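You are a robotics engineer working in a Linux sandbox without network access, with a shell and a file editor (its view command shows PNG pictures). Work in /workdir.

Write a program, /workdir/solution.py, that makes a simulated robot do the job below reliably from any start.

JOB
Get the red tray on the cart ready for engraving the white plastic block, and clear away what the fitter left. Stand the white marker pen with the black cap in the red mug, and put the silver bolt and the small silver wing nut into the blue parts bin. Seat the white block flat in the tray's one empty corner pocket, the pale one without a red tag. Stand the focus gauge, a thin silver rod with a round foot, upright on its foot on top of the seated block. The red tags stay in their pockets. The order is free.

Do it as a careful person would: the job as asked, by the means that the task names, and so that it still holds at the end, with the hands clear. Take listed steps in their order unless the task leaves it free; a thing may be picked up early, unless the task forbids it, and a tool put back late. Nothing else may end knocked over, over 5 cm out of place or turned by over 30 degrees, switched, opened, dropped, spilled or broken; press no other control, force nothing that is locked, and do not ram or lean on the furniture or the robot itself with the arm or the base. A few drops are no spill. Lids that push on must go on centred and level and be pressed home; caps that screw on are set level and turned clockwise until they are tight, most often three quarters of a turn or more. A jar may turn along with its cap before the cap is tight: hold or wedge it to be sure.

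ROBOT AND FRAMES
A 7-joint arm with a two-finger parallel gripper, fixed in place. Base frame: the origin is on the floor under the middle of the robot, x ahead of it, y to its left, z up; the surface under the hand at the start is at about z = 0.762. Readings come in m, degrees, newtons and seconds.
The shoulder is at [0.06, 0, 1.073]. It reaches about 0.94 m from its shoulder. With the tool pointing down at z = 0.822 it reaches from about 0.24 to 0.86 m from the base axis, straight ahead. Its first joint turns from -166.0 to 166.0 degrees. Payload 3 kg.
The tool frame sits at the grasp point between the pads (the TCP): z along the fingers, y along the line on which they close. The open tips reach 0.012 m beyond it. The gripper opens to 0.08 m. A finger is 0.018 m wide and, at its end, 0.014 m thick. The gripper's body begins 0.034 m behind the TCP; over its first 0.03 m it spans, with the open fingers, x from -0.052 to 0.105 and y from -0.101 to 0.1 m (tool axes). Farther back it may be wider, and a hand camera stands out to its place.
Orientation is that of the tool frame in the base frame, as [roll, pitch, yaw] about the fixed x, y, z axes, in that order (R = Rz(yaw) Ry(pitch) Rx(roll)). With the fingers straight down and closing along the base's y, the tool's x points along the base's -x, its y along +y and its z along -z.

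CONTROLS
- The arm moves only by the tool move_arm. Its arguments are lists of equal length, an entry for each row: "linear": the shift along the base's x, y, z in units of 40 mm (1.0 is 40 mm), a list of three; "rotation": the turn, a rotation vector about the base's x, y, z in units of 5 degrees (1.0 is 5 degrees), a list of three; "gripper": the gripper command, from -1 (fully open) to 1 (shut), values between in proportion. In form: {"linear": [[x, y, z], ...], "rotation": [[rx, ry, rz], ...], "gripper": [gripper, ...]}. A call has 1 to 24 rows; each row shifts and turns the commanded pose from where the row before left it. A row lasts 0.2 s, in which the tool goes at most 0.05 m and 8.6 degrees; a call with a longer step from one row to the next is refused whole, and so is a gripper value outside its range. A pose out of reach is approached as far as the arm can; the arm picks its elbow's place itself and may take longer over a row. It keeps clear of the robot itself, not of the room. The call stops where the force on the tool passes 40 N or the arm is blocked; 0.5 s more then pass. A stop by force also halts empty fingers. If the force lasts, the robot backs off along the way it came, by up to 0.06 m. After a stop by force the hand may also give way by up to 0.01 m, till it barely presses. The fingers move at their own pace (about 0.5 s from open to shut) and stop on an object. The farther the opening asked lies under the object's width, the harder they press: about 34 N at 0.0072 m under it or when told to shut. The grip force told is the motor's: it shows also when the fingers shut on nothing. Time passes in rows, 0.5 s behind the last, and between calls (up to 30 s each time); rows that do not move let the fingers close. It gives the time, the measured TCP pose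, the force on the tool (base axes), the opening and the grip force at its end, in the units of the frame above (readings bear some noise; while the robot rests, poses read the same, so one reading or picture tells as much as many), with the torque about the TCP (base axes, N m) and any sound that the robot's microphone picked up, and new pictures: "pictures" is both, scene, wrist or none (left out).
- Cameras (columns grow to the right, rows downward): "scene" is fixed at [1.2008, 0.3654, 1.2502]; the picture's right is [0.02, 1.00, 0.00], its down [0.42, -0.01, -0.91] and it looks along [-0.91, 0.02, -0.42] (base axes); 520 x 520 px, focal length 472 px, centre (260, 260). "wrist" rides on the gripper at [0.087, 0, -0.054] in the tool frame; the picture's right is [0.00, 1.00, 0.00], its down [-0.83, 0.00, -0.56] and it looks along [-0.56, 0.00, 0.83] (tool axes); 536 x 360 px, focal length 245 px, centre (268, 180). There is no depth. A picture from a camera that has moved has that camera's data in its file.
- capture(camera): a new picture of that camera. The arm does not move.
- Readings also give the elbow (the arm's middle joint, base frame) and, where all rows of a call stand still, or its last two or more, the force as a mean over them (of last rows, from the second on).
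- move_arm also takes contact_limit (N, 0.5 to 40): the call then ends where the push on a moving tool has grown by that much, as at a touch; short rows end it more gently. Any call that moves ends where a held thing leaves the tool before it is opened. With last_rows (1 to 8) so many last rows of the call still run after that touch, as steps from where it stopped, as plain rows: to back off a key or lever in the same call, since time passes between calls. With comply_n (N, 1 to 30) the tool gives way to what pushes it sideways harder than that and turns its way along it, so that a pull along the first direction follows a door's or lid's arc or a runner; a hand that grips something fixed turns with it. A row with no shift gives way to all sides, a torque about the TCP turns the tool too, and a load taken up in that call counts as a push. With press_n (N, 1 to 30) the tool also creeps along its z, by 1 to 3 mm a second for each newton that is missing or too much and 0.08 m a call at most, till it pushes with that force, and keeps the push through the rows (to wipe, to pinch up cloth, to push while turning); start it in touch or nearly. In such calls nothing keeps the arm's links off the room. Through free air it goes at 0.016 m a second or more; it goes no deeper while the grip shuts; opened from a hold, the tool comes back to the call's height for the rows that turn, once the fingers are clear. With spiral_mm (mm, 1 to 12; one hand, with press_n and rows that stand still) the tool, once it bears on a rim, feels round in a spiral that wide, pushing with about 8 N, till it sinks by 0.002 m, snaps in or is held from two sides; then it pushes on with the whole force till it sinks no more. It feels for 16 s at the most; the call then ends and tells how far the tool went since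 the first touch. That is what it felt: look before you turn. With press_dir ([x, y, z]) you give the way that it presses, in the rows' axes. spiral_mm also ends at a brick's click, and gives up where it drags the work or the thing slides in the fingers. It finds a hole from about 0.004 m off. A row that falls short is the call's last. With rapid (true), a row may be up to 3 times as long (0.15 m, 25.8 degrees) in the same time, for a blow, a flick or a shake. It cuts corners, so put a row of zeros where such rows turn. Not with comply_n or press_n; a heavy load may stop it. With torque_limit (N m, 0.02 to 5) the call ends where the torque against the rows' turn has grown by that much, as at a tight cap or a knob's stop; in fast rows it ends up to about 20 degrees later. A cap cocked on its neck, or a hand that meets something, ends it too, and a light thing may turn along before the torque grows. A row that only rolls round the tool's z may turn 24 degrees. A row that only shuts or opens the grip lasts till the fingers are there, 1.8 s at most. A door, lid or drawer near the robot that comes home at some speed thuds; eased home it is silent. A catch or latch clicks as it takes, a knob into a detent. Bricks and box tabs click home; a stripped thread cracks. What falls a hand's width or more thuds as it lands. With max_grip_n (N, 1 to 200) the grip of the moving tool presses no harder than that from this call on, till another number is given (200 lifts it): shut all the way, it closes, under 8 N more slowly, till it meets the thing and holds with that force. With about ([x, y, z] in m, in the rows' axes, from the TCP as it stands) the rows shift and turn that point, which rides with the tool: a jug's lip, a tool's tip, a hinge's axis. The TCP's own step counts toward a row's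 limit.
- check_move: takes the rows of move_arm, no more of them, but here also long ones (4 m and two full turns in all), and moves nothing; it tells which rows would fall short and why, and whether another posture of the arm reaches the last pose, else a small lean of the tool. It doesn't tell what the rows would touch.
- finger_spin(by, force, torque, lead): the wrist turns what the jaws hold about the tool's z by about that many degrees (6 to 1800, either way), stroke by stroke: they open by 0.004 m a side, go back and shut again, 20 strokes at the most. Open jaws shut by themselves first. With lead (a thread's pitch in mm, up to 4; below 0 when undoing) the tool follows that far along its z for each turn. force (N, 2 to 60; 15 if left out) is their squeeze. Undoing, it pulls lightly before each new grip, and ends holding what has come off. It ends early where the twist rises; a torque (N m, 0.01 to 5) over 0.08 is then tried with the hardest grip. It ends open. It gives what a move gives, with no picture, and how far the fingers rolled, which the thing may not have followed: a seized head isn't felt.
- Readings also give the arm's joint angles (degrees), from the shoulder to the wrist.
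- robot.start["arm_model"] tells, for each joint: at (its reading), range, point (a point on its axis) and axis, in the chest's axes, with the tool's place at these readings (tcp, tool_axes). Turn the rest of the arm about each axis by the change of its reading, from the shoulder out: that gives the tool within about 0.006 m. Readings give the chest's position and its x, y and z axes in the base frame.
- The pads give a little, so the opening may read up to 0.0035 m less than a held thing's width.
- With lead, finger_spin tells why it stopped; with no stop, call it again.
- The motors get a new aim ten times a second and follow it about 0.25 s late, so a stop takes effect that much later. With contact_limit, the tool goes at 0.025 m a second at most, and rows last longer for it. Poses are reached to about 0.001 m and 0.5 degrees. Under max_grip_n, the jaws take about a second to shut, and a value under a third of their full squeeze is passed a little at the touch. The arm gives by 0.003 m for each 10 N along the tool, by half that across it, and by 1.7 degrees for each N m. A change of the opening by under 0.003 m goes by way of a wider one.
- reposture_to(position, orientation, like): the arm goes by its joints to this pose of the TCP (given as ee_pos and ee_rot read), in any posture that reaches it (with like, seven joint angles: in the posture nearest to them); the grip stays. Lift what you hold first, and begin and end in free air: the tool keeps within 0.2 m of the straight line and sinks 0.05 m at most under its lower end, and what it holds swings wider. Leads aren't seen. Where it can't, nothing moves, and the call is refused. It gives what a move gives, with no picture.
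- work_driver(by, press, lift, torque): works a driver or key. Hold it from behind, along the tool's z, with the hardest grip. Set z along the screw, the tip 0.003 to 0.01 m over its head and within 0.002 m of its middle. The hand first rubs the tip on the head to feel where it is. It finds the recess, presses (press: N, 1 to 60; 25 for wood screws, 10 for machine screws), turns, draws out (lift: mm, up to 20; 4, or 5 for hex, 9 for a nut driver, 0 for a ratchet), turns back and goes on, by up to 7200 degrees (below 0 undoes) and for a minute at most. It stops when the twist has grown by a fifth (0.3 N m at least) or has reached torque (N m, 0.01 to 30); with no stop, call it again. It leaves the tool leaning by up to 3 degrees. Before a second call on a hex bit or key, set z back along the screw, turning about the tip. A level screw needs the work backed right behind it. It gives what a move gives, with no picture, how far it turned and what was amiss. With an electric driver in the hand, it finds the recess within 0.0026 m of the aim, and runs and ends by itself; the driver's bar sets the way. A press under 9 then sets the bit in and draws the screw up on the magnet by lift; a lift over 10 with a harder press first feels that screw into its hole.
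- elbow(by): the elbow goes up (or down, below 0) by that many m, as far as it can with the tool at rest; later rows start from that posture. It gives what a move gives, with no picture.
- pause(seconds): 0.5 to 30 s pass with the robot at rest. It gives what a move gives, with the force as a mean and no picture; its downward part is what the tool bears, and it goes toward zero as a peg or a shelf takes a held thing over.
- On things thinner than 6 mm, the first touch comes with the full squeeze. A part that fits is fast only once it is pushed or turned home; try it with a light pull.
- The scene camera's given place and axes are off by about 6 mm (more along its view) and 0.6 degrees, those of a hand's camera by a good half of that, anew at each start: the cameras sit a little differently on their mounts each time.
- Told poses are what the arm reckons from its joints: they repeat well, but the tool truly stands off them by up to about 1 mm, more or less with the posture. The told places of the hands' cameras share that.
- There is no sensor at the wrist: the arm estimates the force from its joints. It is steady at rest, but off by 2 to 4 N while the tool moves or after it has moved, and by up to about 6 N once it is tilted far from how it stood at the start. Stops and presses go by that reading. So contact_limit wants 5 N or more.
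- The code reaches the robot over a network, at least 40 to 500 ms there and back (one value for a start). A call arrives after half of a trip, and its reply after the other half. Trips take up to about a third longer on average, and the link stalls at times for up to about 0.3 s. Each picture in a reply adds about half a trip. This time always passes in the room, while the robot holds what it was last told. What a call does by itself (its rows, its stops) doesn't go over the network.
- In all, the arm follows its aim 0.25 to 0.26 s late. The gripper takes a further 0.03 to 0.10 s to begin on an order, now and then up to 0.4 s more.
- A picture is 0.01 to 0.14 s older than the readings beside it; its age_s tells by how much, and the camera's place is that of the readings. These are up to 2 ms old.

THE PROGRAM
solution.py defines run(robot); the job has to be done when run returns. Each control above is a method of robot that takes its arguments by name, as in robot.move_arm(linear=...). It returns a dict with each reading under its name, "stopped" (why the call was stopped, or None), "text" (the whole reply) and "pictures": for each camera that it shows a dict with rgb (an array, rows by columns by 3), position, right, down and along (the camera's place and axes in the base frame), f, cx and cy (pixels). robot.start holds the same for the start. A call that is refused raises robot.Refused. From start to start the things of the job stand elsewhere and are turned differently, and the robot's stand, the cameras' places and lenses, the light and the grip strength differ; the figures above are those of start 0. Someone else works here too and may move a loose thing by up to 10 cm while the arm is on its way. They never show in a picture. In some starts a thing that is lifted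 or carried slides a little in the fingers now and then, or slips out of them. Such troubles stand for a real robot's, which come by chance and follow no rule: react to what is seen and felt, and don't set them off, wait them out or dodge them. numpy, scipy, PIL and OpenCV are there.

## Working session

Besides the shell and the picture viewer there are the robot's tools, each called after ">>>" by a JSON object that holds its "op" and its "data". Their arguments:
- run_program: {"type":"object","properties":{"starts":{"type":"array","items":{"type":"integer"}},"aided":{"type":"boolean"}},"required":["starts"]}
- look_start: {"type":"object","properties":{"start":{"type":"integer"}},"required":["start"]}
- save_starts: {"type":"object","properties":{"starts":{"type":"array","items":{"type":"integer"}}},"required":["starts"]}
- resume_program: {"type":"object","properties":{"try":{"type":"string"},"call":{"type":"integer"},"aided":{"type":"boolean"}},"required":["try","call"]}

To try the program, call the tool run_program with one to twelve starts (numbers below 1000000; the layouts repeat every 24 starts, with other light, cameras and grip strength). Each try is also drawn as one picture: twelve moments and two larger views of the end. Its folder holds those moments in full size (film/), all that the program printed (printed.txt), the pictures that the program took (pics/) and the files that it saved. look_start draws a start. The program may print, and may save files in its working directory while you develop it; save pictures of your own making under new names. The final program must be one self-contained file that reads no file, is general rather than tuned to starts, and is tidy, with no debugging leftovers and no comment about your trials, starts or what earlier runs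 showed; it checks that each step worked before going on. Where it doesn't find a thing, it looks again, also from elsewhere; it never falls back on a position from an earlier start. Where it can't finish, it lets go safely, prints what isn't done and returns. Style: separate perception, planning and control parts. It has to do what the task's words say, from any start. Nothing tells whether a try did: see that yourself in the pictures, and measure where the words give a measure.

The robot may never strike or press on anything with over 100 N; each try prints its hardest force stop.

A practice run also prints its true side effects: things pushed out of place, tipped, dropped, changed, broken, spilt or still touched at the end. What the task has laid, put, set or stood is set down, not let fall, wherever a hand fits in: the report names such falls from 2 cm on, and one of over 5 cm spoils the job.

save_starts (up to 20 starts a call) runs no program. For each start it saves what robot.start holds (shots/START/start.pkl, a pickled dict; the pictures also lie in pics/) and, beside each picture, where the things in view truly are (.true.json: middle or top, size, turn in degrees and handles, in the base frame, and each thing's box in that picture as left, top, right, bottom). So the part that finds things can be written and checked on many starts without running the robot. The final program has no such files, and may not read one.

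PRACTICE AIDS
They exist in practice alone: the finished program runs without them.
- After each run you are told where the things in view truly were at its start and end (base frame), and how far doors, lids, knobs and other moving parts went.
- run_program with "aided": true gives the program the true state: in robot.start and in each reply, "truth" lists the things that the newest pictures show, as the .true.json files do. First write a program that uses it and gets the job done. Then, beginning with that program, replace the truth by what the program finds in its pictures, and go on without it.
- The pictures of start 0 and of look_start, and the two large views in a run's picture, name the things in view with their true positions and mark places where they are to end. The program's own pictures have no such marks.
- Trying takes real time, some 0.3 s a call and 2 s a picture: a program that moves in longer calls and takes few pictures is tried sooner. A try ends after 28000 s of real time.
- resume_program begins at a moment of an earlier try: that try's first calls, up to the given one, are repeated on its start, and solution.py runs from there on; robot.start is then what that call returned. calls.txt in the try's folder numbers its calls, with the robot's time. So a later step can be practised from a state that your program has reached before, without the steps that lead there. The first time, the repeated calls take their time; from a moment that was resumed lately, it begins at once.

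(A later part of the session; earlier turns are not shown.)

View /workdir/dev/a.png

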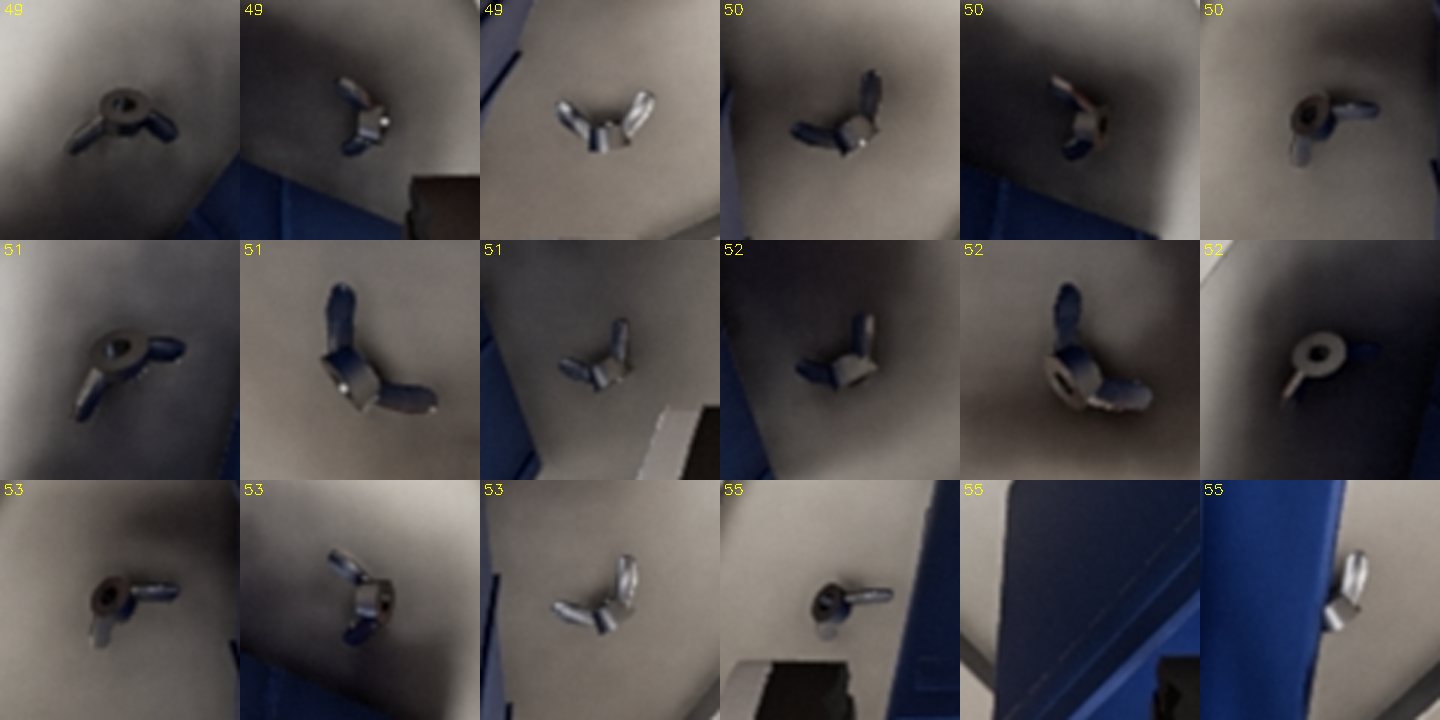

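```bash
cd /workdir/dev; ls; wc -l src/*; cat build.sh; cat src/0_head.py src/1a_shapes.py
```

```text
a.png
all.sh
b.png
base1.py
build.sh
cal.pkl
cal0.npy
cands.py
drop_test.py
ev.py
explore1.py
final.py
h.py
hook_push.py
job_truth.py
lg.py
lost.py
m.py
meas.py
mont.py
multi.sh
o0.txt
o1.txt
plan_test.py
planes.py
pre.py
replay.pkl
replay.py
scene0.png
scene1.png
scene2.png
scene3.png
score.py
src
src_011
src_aided
sub.py
t.py
t_bin.py
t_cal.py
t_conf.py
t_hand.py
t_maps.py
t_multi.py
t_slide.py
t_survey.py
t_things.py
t_tray.py
v.py
v2.py
w_bin.png
w_block.png
w_bolt.png
w_gauge.png
w_mug.png
w_nut.png
w_pen.png
wrap.py
  201 src/0_head.py
  166 src/1a_shapes.py
  324 src/1b_view.py
  172 src/1c_scene.py
  373 src/2_plan.py
  127 src/3_control.py
  332 src/4_job.py
 1695 total
cd /workdir/dev
cat src/*.py > final.py
if [ "$1" = final ]; then cp final.py ../solution.py; else cat pre.py final.py wrap.py $1 > ../solution.py; fi
cd ..; python -c "import solution; print('ok', len(open('solution.py').readlines()))"; python -m pyflakes dev/final.py 2>/dev/null
"""Clears the red tray, seats the white block in it and stands the focus gauge on the block.

The parts, in order: geometry, perception, planning, control, and the job that joins them.
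Lengths are in metres and angles in degrees. Poses are in the base frame unless said otherwise.
"""
from contextlib import contextmanager
from copy import copy
from dataclasses import dataclass, replace
from itertools import count, cycle, islice, product

import cv2
import numpy as np
from scipy.ndimage import map_coordinates
from scipy.spatial.transform import Rotation

HOMES = dict(bolt="bin", nut="bin", pen="mug", block="tray", gauge="block")


class Trouble(Exception):
    """A step could not be planned or did not work."""


# ======================================================================================
# Geometry
# ======================================================================================

X, Y, Z = np.eye(3)
NONE = np.zeros(3)

CART_Z, PLATE_HEIGHT = 0.762, 0.010
TRAY_SIZE = (0.345, 0.2575, 0.007)
POCKET_SIZE = (0.0775, 0.0495, 0.003)
CORNER_POCKET = (0.124, 0.094)
BLOCK_SIZE = (0.072, 0.044, 0.015)
BIN_SIZE = (0.148, 0.233, 0.125)
BIN_FRONT_HEIGHT, BIN_FLOOR, BIN_LEDGE = 0.064, 0.004, 0.101
MUG_RADIUS, MUG_BORE, MUG_HEIGHT, MUG_FLOOR = 0.038, 0.034, 0.097, 0.009
PEN_LENGTH, PEN_RADIUS = 0.135, 0.009
FOOT_RADIUS, FOOT_HEIGHT = 0.013, 0.005
ROD_RADIUS, ROD_LENGTH, ROD_LEAN = 0.0027, 0.045, 5.3
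TAB_SIZE = (0.0115, 0.007, 0.022)


def turn(axis, degrees):
    """The rotation matrix for a turn about an axis; several angles give several matrices."""
    return Rotation.from_rotvec(np.multiply.outer(degrees, axis), degrees=True).as_matrix()


def wrap(degrees):
    return (degrees + 180.0) % 360.0 - 180.0


def heading(vector):
    return np.degrees(np.arctan2(vector[1], vector[0]))


def unit(vectors):
    return vectors / np.maximum(np.linalg.norm(vectors, axis=-1, keepdims=True), 1e-12)


def distinct(points, apart):
    """The points without those that lie near an earlier one."""
    return [p for i, p in enumerate(points) if all(np.linalg.norm(p - other) > apart for other in points[:i])]


class Pose:
    """A rigid placement that takes a point x to R x + p."""

    def __init__(self, p=(0.0, 0.0, 0.0), R=np.eye(3)):
        self.p = np.array(p, float)
        self.R = np.array(R, float)

    def __matmul__(self, other):
        return Pose(self.apply(other.p), self.R @ other.R)

    def apply(self, points):
        return np.asarray(points) @ self.R.T + self.p

    def local(self, points):
        return (np.asarray(points) - self.p) @ self.R

    def inverse(self):
        return Pose(-self.p @ self.R, self.R.T)

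    def raised(self, height):
        return Pose(self.p + height * Z, self.R)

    def distance(self, other):
        return float(np.linalg.norm(self.p - other.p))

    def angle(self, other):
        return float(np.degrees(Rotation.from_matrix(self.R.T @ other.R).magnitude()))


def hand_turn(yaw, pitch=0.0, roll=0.0):
    """Fingers down and the camera facing the heading yaw; pitch raises the camera's side."""
    return turn(Z, yaw) @ turn(X, roll) @ np.diag([-1.0, 1.0, -1.0]) @ turn(Y, pitch)


class Box:
    def __init__(self, centre, size, R=np.eye(3)):
        self.pose, self.half = Pose(centre, R), np.array(size) / 2

    def distance(self, points):
        beyond = np.abs(self.pose.local(points)) - self.half
        return np.linalg.norm(np.maximum(beyond, 0), axis=-1) + np.minimum(beyond.max(-1), 0)

    def surface(self, step):
        ticks = [np.linspace(-h, h, int(np.ceil(2 * h / step)) + 1) for h in self.half]
        grid = np.array(list(product(*ticks)))
        return self.pose.apply(grid[np.isclose(np.abs(grid), self.half).any(1)])


class Tube:
    """A cylinder about the z axis, solid unless it has a bore."""

    def __init__(self, radius, low, high, bore=None):
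        self.radius, self.low, self.high, self.bore = radius, low, high, bore

    def distance(self, points):
        r = np.hypot(points[..., 0], points[..., 1])
        side = r - self.radius if self.bore is None else np.maximum(r - self.radius, self.bore - r)
        end = np.maximum(points[..., 2] - self.high, self.low - points[..., 2])
        return np.hypot(np.maximum(side, 0), np.maximum(end, 0)) + np.minimum(np.maximum(side, end), 0)

    def surface(self, step):
        angles = np.linspace(0, 2 * np.pi, int(np.ceil(2 * np.pi * self.radius / step)), endpoint=False)
        heights = np.linspace(self.low, self.high, int(np.ceil((self.high - self.low) / step)) + 1)
        return np.array([(self.radius * np.cos(a), self.radius * np.sin(a), z) for a in angles for z in heights])


# The gauge's rod leans a little on its foot, and ends in a flat tab.
ROD = Pose(FOOT_HEIGHT * Z, turn(Y, -ROD_LEAN))
TAB = ROD @ Pose((ROD_LENGTH + TAB_SIZE[2] / 2) * Z)

# Block, pen and bolt have their origins in their middles, the others under their feet.
SOLIDS = {
    "bin": [Box((side * 0.0725, 0, 0.0625), (0.005, BIN_SIZE[1], BIN_SIZE[2])) for side in (-1, 1)] + [
        Box((0, 0.113, 0.0625), (BIN_SIZE[0], 0.007, BIN_SIZE[2])),
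        Box((0, 0.108, 0.115), (BIN_SIZE[0], 0.017, 0.020)),
        Box((0, -0.114, BIN_FRONT_HEIGHT / 2), (BIN_SIZE[0], 0.010, BIN_FRONT_HEIGHT)),
        Box((0, 0, 0.006), (0.14, 0.22, 0.012))],
    "mug": [Tube(MUG_RADIUS, 0, MUG_HEIGHT, MUG_BORE), Box((0.057, 0, 0.052), (0.040, 0.012, 0.074))],
    "block": [Box(NONE, BLOCK_SIZE)],
    "gauge": [Tube(FOOT_RADIUS, 0, FOOT_HEIGHT), Box(ROD.apply(0.034 * Z), (*TAB_SIZE[:2], 0.066), ROD.R)],
    "pen": [Box(NONE, (PEN_LENGTH, 2 * PEN_RADIUS, 2 * PEN_RADIUS))],
    "bolt": [Box(NONE, (0.058, 0.010, 0.010)), Box((-0.0255, 0, 0), (0.007, 0.019, 0.017))],
    "nut": [Tube(0.007, 0, 0.009), Box((0, 0, 0.013), (0.038, 0.004, 0.012))],
}

# The ways each thing can rest on a level floor, the usual one first.
LEVEL = Pose()
RESTS = {
    "tray": [LEVEL], "bin": [LEVEL], "mug": [LEVEL],
    "block": [Pose(BLOCK_SIZE[2] / 2 * Z)],
    "gauge": [LEVEL] + [Pose((0, side * 0.036, 0.013), turn(X, side * 98)) for side in (1, -1)],
    "pen": [Pose(PEN_RADIUS * Z)],
    "bolt": [Pose(0.007 * Z, turn(Y, 4)), Pose(0.029 * Z, turn(Y, -90))],
    "nut": [LEVEL, Pose((0, 0.008, 0.0085), turn(X, 114)), Pose((-0.007, 0, 0.0055), turn(Y, 50)),
            Pose(0.019 * Z, turn(X, 180))],
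}
PEN_IN_MUG = [Pose(turn(X, lean)[2] @ (0, PEN_RADIUS, PEN_LENGTH / 2) * Z, turn(X, lean) @ turn(Y, end * 90))
              for lean in (14, 22, 30) for end in (1, -1)]

# The hand without its fingers, in the tool frame: palm, side box, camera with stalk, and wrist.
HAND_SOLIDS = [
    Box((0, 0, -0.047), (0.050, 0.203, 0.026)),
    Box((0, 0, -0.084), (0.064, 0.204, 0.048)),
    Box((0, 0.008, -0.120), (0.072, 0.190, 0.024)),
    Box((0, -0.045, -0.135), (0.072, 0.090, 0.040)),
    Box((-0.041, 0, -0.067), (0.022, 0.032, 0.046)),
    Box((0.097, 0, -0.070), (0.026, 0.026, 0.026), turn(Y, -34)),
    Box((0.058, 0, -0.086), (0.066, 0.012, 0.012), turn(Y, -22)),
    Tube(0.045, -0.25, -0.10),
]
FINGER_TIP, FINGER_WIDTH = 0.012, 0.018
MAX_OPENING = 0.08
CAMERA_IN_TOOL = Pose((0.087, 0, -0.054), turn(Y, -34.3) @ turn(Z, 90))


def finger_solids(opening):
    """Both fingers at an opening, in the tool frame."""
    return [Box((0, side * (opening / 2 + y), z), size) for side in (-1, 1) for y, z, size in (
        (0.0075, 0.0, (FINGER_WIDTH, 0.015, 2 * FINGER_TIP)),
        (0.0160, -0.024, (0.022, 0.020, 0.024)))]


def knuckles(opening):
    """Where the fingers join the palm, in the tool frame."""
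    return [Box((0, side * (opening / 2 + 0.02), -0.04), (0.03, 0.035, 0.02)) for side in (-1, 1)]


def finger_tips(opening):
    """The corners of both fingers' ends, in the tool frame."""
    return np.array([(x * FINGER_WIDTH / 2, side * y, FINGER_TIP)
                     for x, side, y in product((-1, 1), (-1, 1), (0.004, opening / 2 + 0.015))])


def surface(solids, step):
    return np.vstack([solid.surface(step) for solid in solids])



# ======================================================================================
# Perception
# ======================================================================================

RED, BLUE, DARK, PALE, PLAIN, METAL, BARE = range(7)


class Shape:
    """What a thing looks like: marks along its edges, and marks of a known colour.

    A mark has a point, a tangent, two faces of which one must be turned to the camera, and two
    half-axes. These span the cross-section of a round part, whose outline shifts with the view.
    """

    def __init__(self, spacing, edge_kind="any"):
        self.spacing, self.edge_kind = spacing, edge_kind
        self.edges, self.spots, self.colours = np.zeros((0, 6, 3)), np.zeros((0, 6, 3)), np.zeros(0, int)

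    @property
    def size(self):
        return np.linalg.norm(self.edges[:, 0], axis=1).max()

    def _add(self, parts, colour):
        marks = np.stack(np.broadcast_arrays(*parts), 1)
        if colour is None:
            self.edges = np.vstack([self.edges, marks])
        else:
            self.spots = np.vstack([self.spots, marks[::2]])
            self.colours = np.append(self.colours, [colour] * len(marks[::2]))
        return self

    def line(self, a, b, colour=None, faces=(NONE, NONE), half_axes=(NONE, NONE)):
        along = np.subtract(b, a)
        points = np.linspace(a, b, 2 * int(np.ceil(np.linalg.norm(along) / self.spacing)) + 1)[1::2]
        return self._add((points, unit(along), *faces, *half_axes), colour)

    def path(self, corners, colour=None):
        for a, b in zip(corners, corners[1:]):
            self.line(a, b, colour)
        return self

    def rod(self, a, b, radius, colour=None, thin=None):
        """Both outlines of a round part, flattened along y if thin is given."""
        half_axes = (radius * unit(np.cross(np.subtract(b, a), Y)), (thin or radius) * Y)
        return self.line(a, b, colour, half_axes=half_axes).line(b, a, colour, half_axes=half_axes)

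    def ring(self, centre, axis, radius, colour=None, on="rim"):
        """A circle round an axis, on a part's "side", on its "end", or on the "rim" between them."""
        count = max(8, int(2 * np.pi * radius / self.spacing))
        out = turn(axis, np.arange(count) * 360 / count) @ Y
        faces = (axis if on == "end" else out, out if on == "side" else axis)
        return self._add((centre + radius * out, np.cross(axis, out), *faces, NONE, NONE), colour)

    def box(self, pose, size):
        for (along, u, v), i, j in product(((X, Y, Z), (Y, Z, X), (Z, X, Y)), (-1, 1), (-1, 1)):
            ends = pose.apply((i * u + j * v + (-along, along)) * size / 2)
            self.line(*ends, faces=(i * pose.R @ u, j * pose.R @ v))
        return self


def trace(marks, R, p):
    """For poses of marks in a camera's frame: their points, their normals in the picture, and weights.

    A weight is zero where the mark is turned away, and small where its line is seen end on.
    """
    points, tangents, face_a, face_b, half_a, half_b = marks.transpose(1, 2, 0).astype(p.dtype)
    eye = -np.einsum("ni,nij->nj", p, R)

    def towards_eye(vectors):
        return eye @ vectors - (points * vectors).sum(0)

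    facing = np.maximum(towards_eye(face_a), towards_eye(face_b)) >= 0
    a, b = (towards_eye(np.cross(half, tangents, axis=0))[:, None] for half in (half_a, half_b))
    seen = R @ (points + (a * half_a + b * half_b) / (np.sqrt(a * a + b * b) + 1e-12)) + p[..., None]
    (x, y, z), (dx, dy, dz) = seen.transpose(1, 0, 2), (R @ tangents).transpose(1, 0, 2)
    normals = (dy * z - dz * y) + 1j * (dz * x - dx * z)
    lengths = abs(normals) + 1e-9
    return seen.transpose(0, 2, 1), normals / lengths, facing * lengths / np.sqrt(x * x + y * y + z * z)


def rectangle(centre, size):
    return centre + np.array([(1, 1, 0), (1, -1, 0), (-1, -1, 0), (-1, 1, 0), (1, 1, 0)]) * size / 2


def tray_shape(pocket=None):
    top = TRAY_SIZE[2] * Z
    shape = Shape(0.012, "red").path(rectangle(top, TRAY_SIZE))
    shape.path(rectangle(top, (0.32, 0.08, 0)), RED).path(rectangle(top, (0.14, 0.22, 0)), RED)
    shape.path(rectangle(NONE, np.add(TRAY_SIZE, 0.04)), PLAIN)
    if pocket is not None:
        shape.spacing = 0.005
        shape.path(rectangle(top + (*pocket, 0), POCKET_SIZE))
    return shape


def bin_shape():
    x, y, z = BIN_SIZE[0] / 2, BIN_SIZE[1] / 2, BIN_SIZE[2]
    shape = Shape(0.012).path([(-x, -y, z), (-x, y, z), (x, y, z), (x, -y, z)])
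    for along, height in ((-y, BIN_FRONT_HEIGHT), (-y + 0.008, BIN_FRONT_HEIGHT), (BIN_LEDGE, z)):
        shape.line((-x, along, height), (x, along, height))
    for side in (-1, 1):
        shape.line((side * x, -y, 0), (side * x, -y, z))
        shape.line((side * x, y, 0), (side * x, y, z), faces=(side * X, Y))
        shape.line((side * x, -y, 0), (side * x, y, 0), faces=(side * X, -Z))
        shape.line((-x, side * y, 0), (x, side * y, 0), faces=(side * Y, -Z))
    shape.path([(-0.066, -0.1, 0.11), (-0.066, 0.108, 0.118), (0.066, 0.108, 0.118), (0.066, -0.1, 0.11)], BLUE)
    return shape.path(rectangle(0.02 * Z, (0.124, 0.2, 0)), BLUE)


def mug_shape():
    rim = MUG_HEIGHT * Z
    shape = Shape(0.007).rod(0.1 * rim, rim, MUG_RADIUS).ring(0.003 * Z, -Z, 0.0355)
    shape.ring(rim, Z, MUG_RADIUS).ring(rim, Z, 0.035)
    handle = np.array([(0.040, 0, 0.083), (0.060, 0, 0.083), (0.071, 0, 0.070),
                       (0.071, 0, 0.034), (0.060, 0, 0.021), (0.040, 0, 0.021)])
    for a, b in zip(handle, handle[1:]):
        shape.rod(a, b, 0.005).line(a, b, RED)
    for height in (0.03, 0.07):
        shape.ring(height * Z, Z, MUG_RADIUS - 0.002, RED, on="side")
    return shape.ring(rim, Z, 0.02, PLAIN)


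def block_shape():
    top = BLOCK_SIZE[2] / 2 * Z
    return Shape(0.004).box(LEVEL, BLOCK_SIZE).path(rectangle(top / 2, (0.06, 0.032, 0)), PALE)


def gauge_shape():
    rod, tab = ROD.apply([NONE, ROD_LENGTH * Z]), TAB.apply([-0.009 * Z, 0.009 * Z])
    shape = Shape(0.003, "metal").ring(NONE, -Z, FOOT_RADIUS).ring(FOOT_HEIGHT * Z, Z, FOOT_RADIUS)
    shape.rod(*rod, ROD_RADIUS).box(TAB, TAB_SIZE)
    shape.line(*rod, METAL).line(*tab, METAL).ring(FOOT_HEIGHT / 2 * Z, Z, 0.009, METAL)
    return shape.rod(0.02 * Z, tab[1], 0.014, BARE)


def pen_shape():
    plug, cap, end = -0.062 * X, 0.018 * X, PEN_LENGTH / 2 * X
    shape = Shape(0.004).rod(-end, cap, 0.0083).rod(cap, end, PEN_RADIUS)
    shape.ring(plug, X, 0.0083, on="side").ring(cap, X, PEN_RADIUS, on="side")
    shape.ring(-end, -X, 0.0078).ring(end, X, 0.0075)
    return shape.rod(0.95 * plug, 0.6 * cap, 0.005, PALE).rod(1.4 * cap, 0.95 * end, 0.0055, DARK)


def bolt_shape():
    head, neck, tip = -0.029 * X, -0.0225 * X, 0.029 * X
    shape = Shape(0.003, "metal").rod(neck, tip, 0.0048).rod(head, neck, 0.009)
    shape.ring(head, -X, 0.0088).ring(neck, X, 0.009).ring(tip, X, 0.0045)
    shape.line(neck, tip, METAL).rod(head, neck, 0.0065, METAL)
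    return shape.rod(0.6 * neck, tip, 0.009, BARE).line(1.2 * tip, 1.5 * tip, BARE)


def nut_shape():
    top = 0.009 * Z
    shape = Shape(0.002, "metal").rod(NONE, top, 0.0067).ring(NONE, -Z, 0.0075).ring(top, Z, 0.0058)
    shape.ring(NONE, -Z, 0.0033, on="end").ring(top, Z, 0.0033, on="end").ring(0.8 * top, Z, 0.0046, METAL)
    for side in (-1, 1):
        root, tip = np.array([(side * 0.008, 0, 0.008), (side * 0.0168, 0, 0.0168)])
        shape.rod(root, tip, 0.0033, thin=0.0018).line(root, tip, METAL).line(tip, root, METAL)
        shape.rod(1.4 * root, tip, 0.0075, BARE, thin=0.006).line(1.28 * tip, 1.7 * tip, BARE)
    return shape


SHAPES = dict(tray=tray_shape(), bin=bin_shape(), mug=mug_shape(), block=block_shape(),
              gauge=gauge_shape(), pen=pen_shape(), bolt=bolt_shape(), nut=nut_shape())
```

```bash
cd /workdir/dev; cat src/1b_view.py src/1c_scene.py
```

```text
def ramp(values, low, high):
    return np.clip((values - low) / (high - low), 0, 1)


def blur(image, sigma):
    if np.iscomplexobj(image):
        return blur(image.real, sigma) + 1j * blur(image.imag, sigma)
    return cv2.GaussianBlur(image, (0, 0), sigma)


def disc(radius):
    return cv2.getStructuringElement(cv2.MORPH_ELLIPSE, (2 * radius + 1,) * 2)


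def sample(image, pixels):
    """An image's values between its pixels. Pixels are complex numbers: column + i row."""
    return map_coordinates(image, [pixels.imag, pixels.real], order=1, mode="nearest")


def edge_field(channels):
    """Squared gradients in units of the grain, as complex numbers: so an edge has no sign."""
    smooth = blur(channels, 0.7)
    gradient = cv2.Sobel(smooth, -1, 1, 0) + 1j * cv2.Sobel(smooth, -1, 0, 1)
    field = np.atleast_3d(gradient ** 2).mean(2)
    return field / (7 * np.quantile(abs(field), 0.4) + 30)


class View:
    """One picture, its camera, and the maps that shapes are matched against."""

    def __init__(self, picture, mount=LEVEL, covers=()):
        axes = np.column_stack([picture["right"], picture["down"], picture["along"]])
        self.told = Pose(picture["position"], Rotation.from_matrix(axes).as_matrix())
        self.pose = self.told @ mount
        self.focal, self.centre = picture["f"], picture["cx"] - 0.5 + 1j * (picture["cy"] - 0.5)
        self.edges, self.colours = self._analyse(np.asarray(picture["rgb"], np.float32))
        self.maps = {}

        # How far each pixel sees: not at all on the rim, nor on the solids that the covers' points outline.
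        self.depth = np.pad(np.full(np.subtract(self.colours.shape[:2], 4), 9, np.float32), 2, constant_values=-9)
        for points in covers:
            pixels = self.pixels(self.pose.local(points))
            corners = np.column_stack([pixels.real, pixels.imag]).round().astype(np.int32)
            cv2.fillConvexPoly(self.depth, cv2.convexHull(corners), -9)

    def _analyse(self, rgb):
        """Edge fields of three kinds, and a map for each of the colours."""
        red, green, blue = smooth = blur(rgb, 0.6).transpose(2, 0, 1)
        redness = ramp((red - np.maximum(green, blue)) / (red + 10), 0.30, 0.55)
        blueness = ramp((blue - red) / (blue + 10), 0.15, 0.40)
        light, plain = smooth.max(0), 1 - np.maximum(redness, blueness)
        per_metre = self.focal / (self.pose.p[2] - CART_Z)

        def over_ground(image, reach):
            return image - cv2.medianBlur(image.astype(np.uint8), 2 * int(np.clip(reach * per_metre, 4, 50)) + 1)

        # Metal is greyer than a coloured ground, once the tray's thin gaps are wiped out.
        # It mirrors a grey or blue ground, and shows there as lighter or darker.
        grey = 255 * (smooth.min(0) + 6) / (light + 12)
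        grey = cv2.morphologyEx(grey, cv2.MORPH_OPEN, disc(int(np.clip(0.0011 * per_metre, 1, 3))))
        metal = np.max([ramp(over_ground(grey, 0.022), 12, 45)] + [
            ramp(blur(abs(over_ground(light, reach)), 1.0), 6, 22) * ground
            for reach, ground in ((0.022, plain), (0.011, blueness))], 0)
        mirrored = np.maximum(cv2.erode(ramp(grey, 120, 170), disc(2)), cv2.dilate(blueness, disc(2)))

        edges = dict(any=edge_field(rgb), red=edge_field(rgb[..., 0] - rgb[..., 1:].mean(2)))
        edges["metal"] = edges["any"] * (mirrored + 0.02) + edge_field(grey) * (1 - mirrored)
        dark, pale = ramp(light, 120, 60) * plain, ramp(light, 60, 110) * plain
        return edges, (255 * np.dstack([redness, blueness, dark, pale, plain, metal, 1 - metal])).astype(np.uint8)

    def shade(self, points):
        """Puts out of sight what lies behind a surface that is given by close-set points."""
        seen, nearest = self.pose.local(points), np.full_like(self.depth, 9)
        np.minimum.at(nearest.reshape(-1), self.index(seen), np.maximum(seen[:, 2], 0) + 0.015)
        self.depth = np.minimum(self.depth, cv2.erode(nearest, disc(2)))

    def pixels(self, points):
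        """Where points in the camera's frame show in the picture."""
        return (points[..., 0] + 1j * points[..., 1]) * (self.focal / np.maximum(points[..., 2], 0.005)) + self.centre

    def index(self, points):
        """The same as indices into a flattened map; points outside the picture fall on its rim."""
        pixels, (rows, columns) = self.pixels(points), self.depth.shape
        return (np.clip(pixels.imag + 0.5, 0, rows - 1).astype(np.int32) * columns
                + np.clip(pixels.real + 0.5, 0, columns - 1).astype(np.int32))

    def locate(self, points):
        """For points in the camera's frame: their indices, and whether they are in sight."""
        at = self.index(points)
        return at, points[..., 2] < self.depth.take(at)

    def faces(self, points, margin):
        """Which points lie in the field of view, or within a margin of it."""
        x, y, z = self.pose.local(points).T
        return np.maximum(abs(x) - z * self.centre.real / self.focal, abs(y) - z * self.centre.imag / self.focal) < margin

    def _ridges(self, kind):
        strength, across = abs(self.edges[kind]), np.exp(0.5j * np.angle(self.edges[kind]))
        grid = np.add.outer(1j * np.arange(strength.shape[0]), np.arange(strength.shape[1]))
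        crest = (strength >= sample(strength, grid + across)) & (strength > sample(strength, grid - across))
        return (crest * (self.depth > 0) * self.edges[kind] / (strength + 1)).astype(np.complex64)

    def blurred(self, kind, miss, points):
        """Edge and colour maps that forgive a miss of so many metres at points in the camera's frame."""
        sigma = 2 ** int(np.clip(np.log2(1.4 * miss * self.focal / max(np.median(points[:, 2]), 0.05)), 0, 4))
        if kind not in self.maps:
            self.maps = {kind: self._ridges(kind)}
        if (kind, sigma) not in self.maps:
            near = blur(self.maps[kind], sigma) * sigma * 2.5
            self.maps[kind, sigma] = near / np.maximum(abs(near), 1), blur(self.colours, sigma / 2)
        return self.maps[kind, sigma]

    def find_edges(self, shape, pose, span):
        """Seeks each edge point's edge across itself: gives pixels, normals and which were found."""
        points, normals, weights = (part[0] for part in trace(shape.edges, pose.R[None], pose.p[None]))
        pixels, steps = self.pixels(points), np.arange(-span - 0.25, span + 0.3, 0.25)
        across = sample(self.edges[shape.edge_kind], pixels[:, None] + steps * normals[:, None])
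        across *= normals[:, None].conj() ** 2
        strength = np.where(across.real > 0.6 * abs(across), across.real, 0)
        middle = strength[:, 1:-1]
        peaks = (middle >= strength[:, :-2]) & (middle > strength[:, 2:]) & (middle > 1)
        best = (peaks * middle ** 0.25 * np.exp(-(steps[1:-1] / span) ** 2)).argmax(1) + 1
        around = np.clip(best[:, None] + np.arange(-3, 4), 0, len(steps) - 1)
        crest = np.take_along_axis(strength, around, 1)
        crest = crest - crest.min(1, keepdims=True) + 1e-9
        shift = (steps[around] * crest).sum(1) / crest.sum(1)
        return pixels + shift * normals, normals, (weights > 0.2) & self.locate(points)[1] & peaks.any(1)


def soft_mean(values, weights):
    """A geometric mean along the last axis: it is high only if all the values that count are."""
    return np.exp(np.average(np.log(values + 0.02), -1, weights + 1e-9)) - 0.02


def groups(labels):
    """A matrix that sums up the values that have the same label."""
    return (labels[:, None] == np.unique(labels)).astype(np.float32)


def rate(shape, views, R, p, miss, every=1):
    """For many poses of a shape: how well what is in sight of it matches, and the share in sight.

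    The edges of each direction and each of the colours have to match. A miss of so many metres is
    forgiven. Near views count for more than far ones.
    """
    by_direction, by_colour = groups(abs(shape.edges[::every, 1]).argmax(1)), groups(shape.colours)
    matched, edges_seen = np.zeros((2, len(p), by_direction.shape[1]))
    coloured, spots_seen = np.zeros((2, len(p), by_colour.shape[1]))
    share = np.zeros(len(p))
    for view in views:
        rows = np.flatnonzero(view.faces(p, shape.size))
        if not len(rows):
            continue
        R_seen, p_seen = (view.pose.R.T @ R[rows]).astype(np.float32), view.pose.local(p[rows]).astype(np.float32)
        nearness = np.minimum(0.09 / (p_seen ** 2).sum(1), 2)[:, None]
        edges, colours = view.blurred(shape.edge_kind, miss, p_seen)

        points, normals, weights = trace(shape.edges[::every], R_seen, p_seen)
        at, in_sight = view.locate(points)
        seen = weights * in_sight
        share[rows] = np.maximum(share[rows], seen.sum(1) / (weights.sum(1) + 1e-9))
        seen *= nearness
        matched[rows] += (np.maximum((edges.take(at) * normals.conj() ** 2).real, 0) * seen) @ by_direction
        edges_seen[rows] += seen @ by_direction

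        points, _, weights = trace(shape.spots, R_seen, p_seen)
        at, in_sight = view.locate(points)
        seen = weights * in_sight * nearness
        coloured[rows] += (colours.take(at * colours.shape[2] + shape.colours) * seen) @ by_colour / 255
        spots_seen[rows] += seen @ by_colour
    colour = ((coloured + 0.05) / (spots_seen + 0.1)).prod(1) ** (1 / min(by_colour.shape[1], 1.5))
    return soft_mean(matched / (edges_seen + 0.1), edges_seen) * (0.15 + 0.85 * colour), share


def merit(match, share):
    return match * (0.3 + 0.7 * share)


def nudge(values):
    return Pose(values[:3], Rotation.from_rotvec(values[3:6], degrees=True).as_matrix())


def fit(shape, views, seen_from, spread, spans):
    """The values, of about the given spread, for which seen_from(view, values) lays a shape on its edges."""
    x, probes = np.zeros(len(spread)), np.vstack([np.zeros(len(spread)), 0.01 * np.eye(len(spread))])
    for span in np.repeat(spans, 2):
        misses = []
        for view in views:
            poses = [seen_from(view, values) for values in (x + probes) * spread]
            edges, normals, found = view.find_edges(shape, poses[0], span)
            points = trace(shape.edges, np.array([pose.R for pose in poses]), np.array([pose.p for pose in poses]))[0]
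            misses.append(((view.pixels(points) - edges) * normals.conj()).real[:, found] / (0.4 * span))
        misses = np.hstack(misses)
        slopes, step = (misses[1:] - misses[0]) / 0.01, np.zeros(len(x))
        for _ in range(4):
            weighted = slopes / (1 + (misses[0] + step @ slopes) ** 2)
            step = -np.linalg.solve(weighted @ slopes.T + np.eye(len(x)), weighted @ misses[0] + x)
        x += step
    return x * spread


def refine(shape, views, pose, frame, spread, spans=(2.5, 1.5)):
    """The pose, shifted along and turned about the axes of a frame till it fits the views."""
    def moved(values):
        return frame @ nudge(values) @ frame.inverse() @ pose
    return moved(fit(shape, views, lambda view, values: view.pose.inverse() @ moved(values), np.array(spread), spans))


def narrow_down(shape, views, place, grid, steps):
    """The best few poses: rates place(values) on a grid, then on ever finer ones round the best."""
    def merits_of(values, miss, every):
        return np.concatenate([merit(*rate(shape, views, *place(part), miss, every))
                               for part in np.array_split(values, len(values) // (400 * every) + 1)])

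    steps = np.array(steps, float)
    merits = merits_of(grid, 0.5 * steps[0], every=3)
    apart, moves = 1.6 * steps, np.array(list(product((-1, 0, 1), repeat=len(steps))))
    for count in (60, 25, 10, 4):
        best = []
        for i in np.argsort(-merits)[:30 * count]:
            if len(best) < count and not (abs(grid[best] - grid[i]) < apart).all(1).any():
                best.append(i)
        if count == 4:
            return [Pose(p, R) for R, p in zip(*place(grid[best]))]
        steps = steps / 2
        grid = (grid[best, None] + moves * steps).reshape(-1, len(steps))
        merits = merits_of(grid, 0.6 * steps[0], every=1)


@dataclass
class Sighting:
    pose: Pose
    match: float
    share: float

    @property
    def score(self):
        return merit(self.match, self.share)


def sighting(name, views, pose):
    """How well a pose holds up in each of the views: a true thing shows in all that can see it."""
    matches, shares = np.hstack([rate(SHAPES[name], [view], pose.R[None], pose.p[None], SEARCH_STEPS[name][0] / 8)
                                 for view in views])
    weights = (shares / [view.pose.distance(pose) for view in views]) ** 2
    return Sighting(pose, soft_mean(matches, weights), shares.max())


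SEARCH_STEPS = dict(tray=(0.03, 7.5), bin=(0.02, 10), mug=(0.014, 30), block=(0.009, 15), gauge=(0.006, 15),
                    pen=(0.009, 9), bolt=(0.006, 12), nut=(0.005, 20))
HALF_TURN_ALIKE = ("tray", "block", "nut")
MAIN_COLOURS = dict(block=PALE, pen=PALE, gauge=METAL, bolt=METAL, nut=METAL)

# How far a fit may shift and turn a thing: on its floor, propped up on something, and between the pads.
SLIDING = (0.003, 0.003, 1e-5, 1e-3, 1e-3, 5)
PROPPED = (0.003, 0.003, 0.003, 5, 5, 5)
PIVOTING = (0.0015, 0.0005, 0.002, 0.3, 2, 0.3)
WIDE_SPANS = (4, 2.5, 1.5)


def hinted(name, views, points):
    """Which of the points show enough of a thing's main colour to be worth a closer search."""
    if name not in MAIN_COLOURS:
        return np.ones(len(points), bool)
    hints, looks = np.zeros((2, len(points)))
    for view in views:
        seen = view.pose.local(points)
        at, in_sight = view.locate(seen)
        colours = view.blurred(SHAPES[name].edge_kind, SEARCH_STEPS[name][0], seen)[1]
        hints += colours[..., MAIN_COLOURS[name]].take(at) * in_sight / 255
        looks += in_sight
    return hints > 0.12 * looks


def search(name, views, centre, radius, floor, rest):
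    """The best few sightings of a thing in one way of resting, within a radius. floor(points) gives heights."""
    shape, (step, turn_step) = SHAPES[name], SEARCH_STEPS[name]

    def place(values):
        R = turn(Z, values[:, 2])
        return R @ rest.R, np.column_stack([values[:, :2], floor(values)]) + R @ rest.p

    ticks = np.arange(-radius, radius + step / 2, step)
    places = np.array([(x, y, 0) for x in ticks for y in ticks if np.hypot(x, y) <= radius]) + centre * (1, 1, 0)
    places = places[hinted(name, views, places + np.outer(floor(places) + rest.p[2], Z))]
    if not len(places):
        return []
    yaws = np.arange(0, 180 if name in HALF_TURN_ALIKE and abs(rest.R[2, 2]) > 0.99 else 360, turn_step)
    grid = (places[:, None] + np.outer(yaws, Z)).reshape(-1, 3)
    return [sighting(name, views, refine(shape, views, pose, Pose(pose.p), SLIDING))
            for pose in narrow_down(shape, views, place, grid, (step, step, turn_step))]


def find_in_hand(name, view, tool, in_tool):
    """Where a held thing is now, in the tool frame: it may have slid out a little, and pivoted between the pads."""
    def place(values):
        R = turn(Y, values[:, 1])
        return tool.R @ R @ in_tool.R, tool.apply(R @ in_tool.p + np.outer(values[:, 0], Z))

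    def slide_and_pivot(found):
        moved = tool.inverse() @ found.pose @ in_tool.inverse()
        return np.array([moved.p[2], np.degrees(np.arcsin(moved.R[0, 2]))])

    def likelihood(found):
        return found.score / (1 + np.sum((slide_and_pivot(found) / (0.02, 25)) ** 2))

    shape, grid = SHAPES[name], np.array(list(product(np.arange(-0.004, 0.013, 0.002), range(-36, 37, 3))))
    found = [sighting(name, [view], refine(shape, [view], pose, tool, PIVOTING, WIDE_SPANS))
             for pose in [tool @ in_tool] + narrow_down(shape, [view], place, grid, (0.002, 3))]
    change = slide_and_pivot(max(found, key=likelihood))
    slide, pivot = change * (abs(change) > (0.002, 2.5))
    return Pose(slide * Z, turn(Y, pivot)) @ in_tool


def calibrate(views, tray, pocket):
    """How the wrist camera truly sits on its mount, and the tray's pose, from several views of the tray."""
    def seen_from(view, values):
        return (view.told @ nudge(values[:6])).inverse() @ tray @ nudge(values[6:])

    spread = np.array([0.004] * 3 + [0.5] * 3 + [0.01, 0.01, 1e-4, 0.01, 0.01, 2])
    values = fit(tray_shape(pocket), views, seen_from, spread, (9, 5, 2.5, 1.5))
    return nudge(values[:6]), tray @ nudge(values[6:])


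WALLS = dict(bin=surface(SOLIDS["bin"][:-1], 0.003), mug=surface(SOLIDS["mug"], 0.003))


class Scene:
    """What is known of the things on the cart, and what pictures say about them."""

    # The scores from which a sighting in close views is believed; the surest things come first.
    SURE = dict(tray=0.45, bin=0.30, mug=0.22, block=0.56, pen=0.43, gauge=0.28, bolt=0.28, nut=0.27)

    def __init__(self):
        self.things = {}
        self.leads = {}
        self.corner = None

    def pose_of(self, name):
        if name not in self.things:
            raise Trouble(f"the {name} was not found")
        return self.things[name]

    @property
    def pocket(self):
        return self.pose_of("tray") @ Pose((*self.corner, TRAY_SIZE[2] - POCKET_SIZE[2]))

    def note(self, name, pose):
        """Takes down where a thing is. What is at home in it has moved along with it."""
        for other in [other for other, home in HOMES.items() if home == name and self.is_home(other)]:
            self.things[other] = pose @ self.things[name].inverse() @ self.things[other]
        self.things[name] = pose

    def doubt(self, name):
        """Asks for a new look at a thing before the work goes on."""
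        if name in self.things:
            self.leads[name] = [self.things[name].p]

    def over(self, name, size, points):
        """Which points lie over or under the outline of a box-like thing."""
        if name not in self.things:
            return np.zeros(points.shape[:-1], bool)
        thing = self.things[name]
        offsets = (points[..., :2] - thing.p[:2]) @ thing.R[:2, :2]
        return (abs(offsets) < np.divide(size[:2], 2)).all(-1)

    def floor(self, points, name):
        """The heights on which a thing would rest at these places."""
        heights = np.full(len(points), CART_Z)
        if name in HOMES:
            heights[self.over("tray", TRAY_SIZE, points)] += TRAY_SIZE[2]
            heights[self.over("bin", BIN_SIZE, points)] += BIN_FLOOR
            if name == "block":
                heights[np.linalg.norm(points[:, :2] - self.pocket.p[:2], axis=1) < 0.004] = self.pocket.p[2]
            elif "block" in self.things:
                heights[self.over("block", BLOCK_SIZE, points)] = self.things["block"].p[2] + BLOCK_SIZE[2] / 2
        return heights

    def gaps(self, points, ignore=()):
        """How far each point is from the known things, up to 0.1."""
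        gaps = np.full(len(points), 0.1)
        for name, thing in self.things.items():
            if name in SOLIDS and name not in ignore:
                near = np.linalg.norm(points - thing.p, axis=1) < SHAPES[name].size + 0.1
                if near.any():
                    local = thing.local(points[near])
                    gaps[near] = np.min([gaps[near]] + [solid.distance(local) for solid in SOLIDS[name]], 0)
        return gaps

    def hidden(self, target, sights, name):
        """From 0 to 1, how much other things are in the way of looking at a point from these directions."""
        rays = target + sights[:, None] * np.arange(0.035, 0.25, 0.006)[:, None]
        return ramp(self.gaps(rays.reshape(-1, 3), (name,)).reshape(len(sights), -1).min(1), 0.025, 0.003)

    def shade(self, views, name):
        """Puts out of sight what the bin and the mug hide, for seeking a thing."""
        for view, tall in product(views, {"bin", "mug"} & self.things.keys() - {name}):
            view.shade(self.things[tall].apply(WALLS[tall]))

    def is_home(self, name, pose=None):
        """Whether a thing, at its known pose or at the given one, is where the job wants it."""
        pose, home = pose or self.things.get(name), self.things.get(HOMES[name])
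        if pose is None or home is None:
            return False
        if name == "pen":
            return np.hypot(*(pose.p - home.p)[:2]) < MUG_BORE and abs(pose.R[2, 0]) > 0.75
        if name == "block":
            corners = self.pocket.local(pose.apply(rectangle(-BLOCK_SIZE[2] / 2 * Z, BLOCK_SIZE)))
            return (abs(corners) < (POCKET_SIZE[0] / 2 + 0.0005, POCKET_SIZE[1] / 2 + 0.0005, 0.002)).all()
        if name == "gauge":
            return (self.is_home("block") and pose.R[2, 2] > 0.97
                    and self.over("block", np.subtract(BLOCK_SIZE, FOOT_RADIUS), pose.p))
        return self.over("bin", np.subtract(BIN_SIZE, 0.006), pose.p)

    def _taken(self, name, pose):
        """Whether something else is there: a known thing, or the stock of nuts in the bin's back half."""
        if name not in HOMES:
            return False
        if self.over("bin", BIN_SIZE, pose.p) and self.things["bin"].local(pose.p)[1] > 0.005:
            return True
        middle = pose.apply(SHAPES[name].edges[:, 0]).mean(0)
        return self.gaps(middle[None], (name, "bin"))[0] < 0.002

    def sightings(self, name, views, centre, radius, any_rest=False):
        """Where a thing may be near a centre, the likeliest first."""
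        def floor(points):
            return self.floor(points, name)

        usual, *unusual = RESTS[name]
        self.shade(views, name)
        found = search(name, views, centre, radius, floor, usual)
        if any_rest and name in HOMES:
            for rest in unusual + [rest.raised(PLATE_HEIGHT) for rest in RESTS[name]]:
                found += [Sighting(one.pose, 0.9 * one.match, one.share)
                          for one in search(name, views, centre, radius, floor, rest)]
        mug = self.things.get("mug")
        if any_rest and name == "pen" and mug and np.hypot(*(mug.p - centre)[:2]) < radius:
            for rest in PEN_IN_MUG:
                found += search(name, views, mug.p, 0.02, lambda points: floor(points) + MUG_FLOOR, rest)
        return sorted((one for one in found if not self._taken(name, one.pose)), key=lambda one: -one.score)

    def belief(self, name, found):
        """1 or more for a sighting to be believed. It takes less where the thing is expected."""
        in_bin = HOMES.get(name) == "bin" and self.is_home(name) and self.is_home(name, found.pose)
        expected = name in self.things and self.things[name].distance(found.pose) < (0.07 if in_bin else 0.04)
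        return found.score / self.SURE[name] / (0.65 if expected else 1)

    def settled(self, name, views, found):
        """The sightings, and better ones where a thing is propped up on an edge or on another thing."""
        for one in found[:3]:
            propped = sighting(name, views, refine(SHAPES[name], views, one.pose, Pose(one.pose.p), PROPPED, WIDE_SPANS))
            found = found + [Sighting(propped.pose, 0.85 * propped.match, propped.share)]
        return found

    def best_sighting(self, name, views, centre, radius):
        """The sighting in close views that is most to be believed, if there is any."""
        found = self.sightings(name, views, centre, radius, any_rest=True)
        if name in HOMES:
            found = self.settled(name, views, found)
        return max(found, key=lambda one: self.belief(name, one), default=None)

    def note_tray(self, views, tray):
        """Fixes the tray's pose and its empty corner pocket. Gives the camera's true seat on its mount."""
        def paleness(corner):
            points = tray.apply(np.vstack([rectangle((*corner, 0.004), np.multiply(POCKET_SIZE, scale))
                                           for scale in (0.3, 0.6)]))
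            pale = [0.0]
            for view in views:
                at, in_sight = view.locate(view.pose.local(points))
                pale.extend(view.colours[..., PALE].take(at[in_sight]) / 255)
            return np.mean(pale)

        corner = None
        for _ in range(2):
            mount, tray = calibrate(views, tray, corner)
            for view in views:
                view.pose = view.told @ mount
            corner = max(product(*np.outer(CORNER_POCKET, (1, -1))), key=paleness)
        if paleness(corner) < 0.6:
            raise Trouble("the tray shows no empty corner pocket")
        self.things["tray"], self.corner = tray, corner
        return mount

    def seems_moved(self, name, view):
        """Whether a picture speaks against the known pose of a thing."""
        pose = self.things[name]
        here = sighting(name, [view], refine(SHAPES[name], [view], pose, Pose(pose.p), SLIDING))
        sight = unit(view.pose.p - pose.p)
        if here.share < 0.25 or self.hidden(pose.p, sight[None], name)[0] > 0.5:
            return False
        tolerance = max(0.004, 0.02 * view.pose.distance(pose))
        return here.match < min(here.share, 0.6) * self.SURE[name] or here.pose.distance(pose) > tolerance
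```

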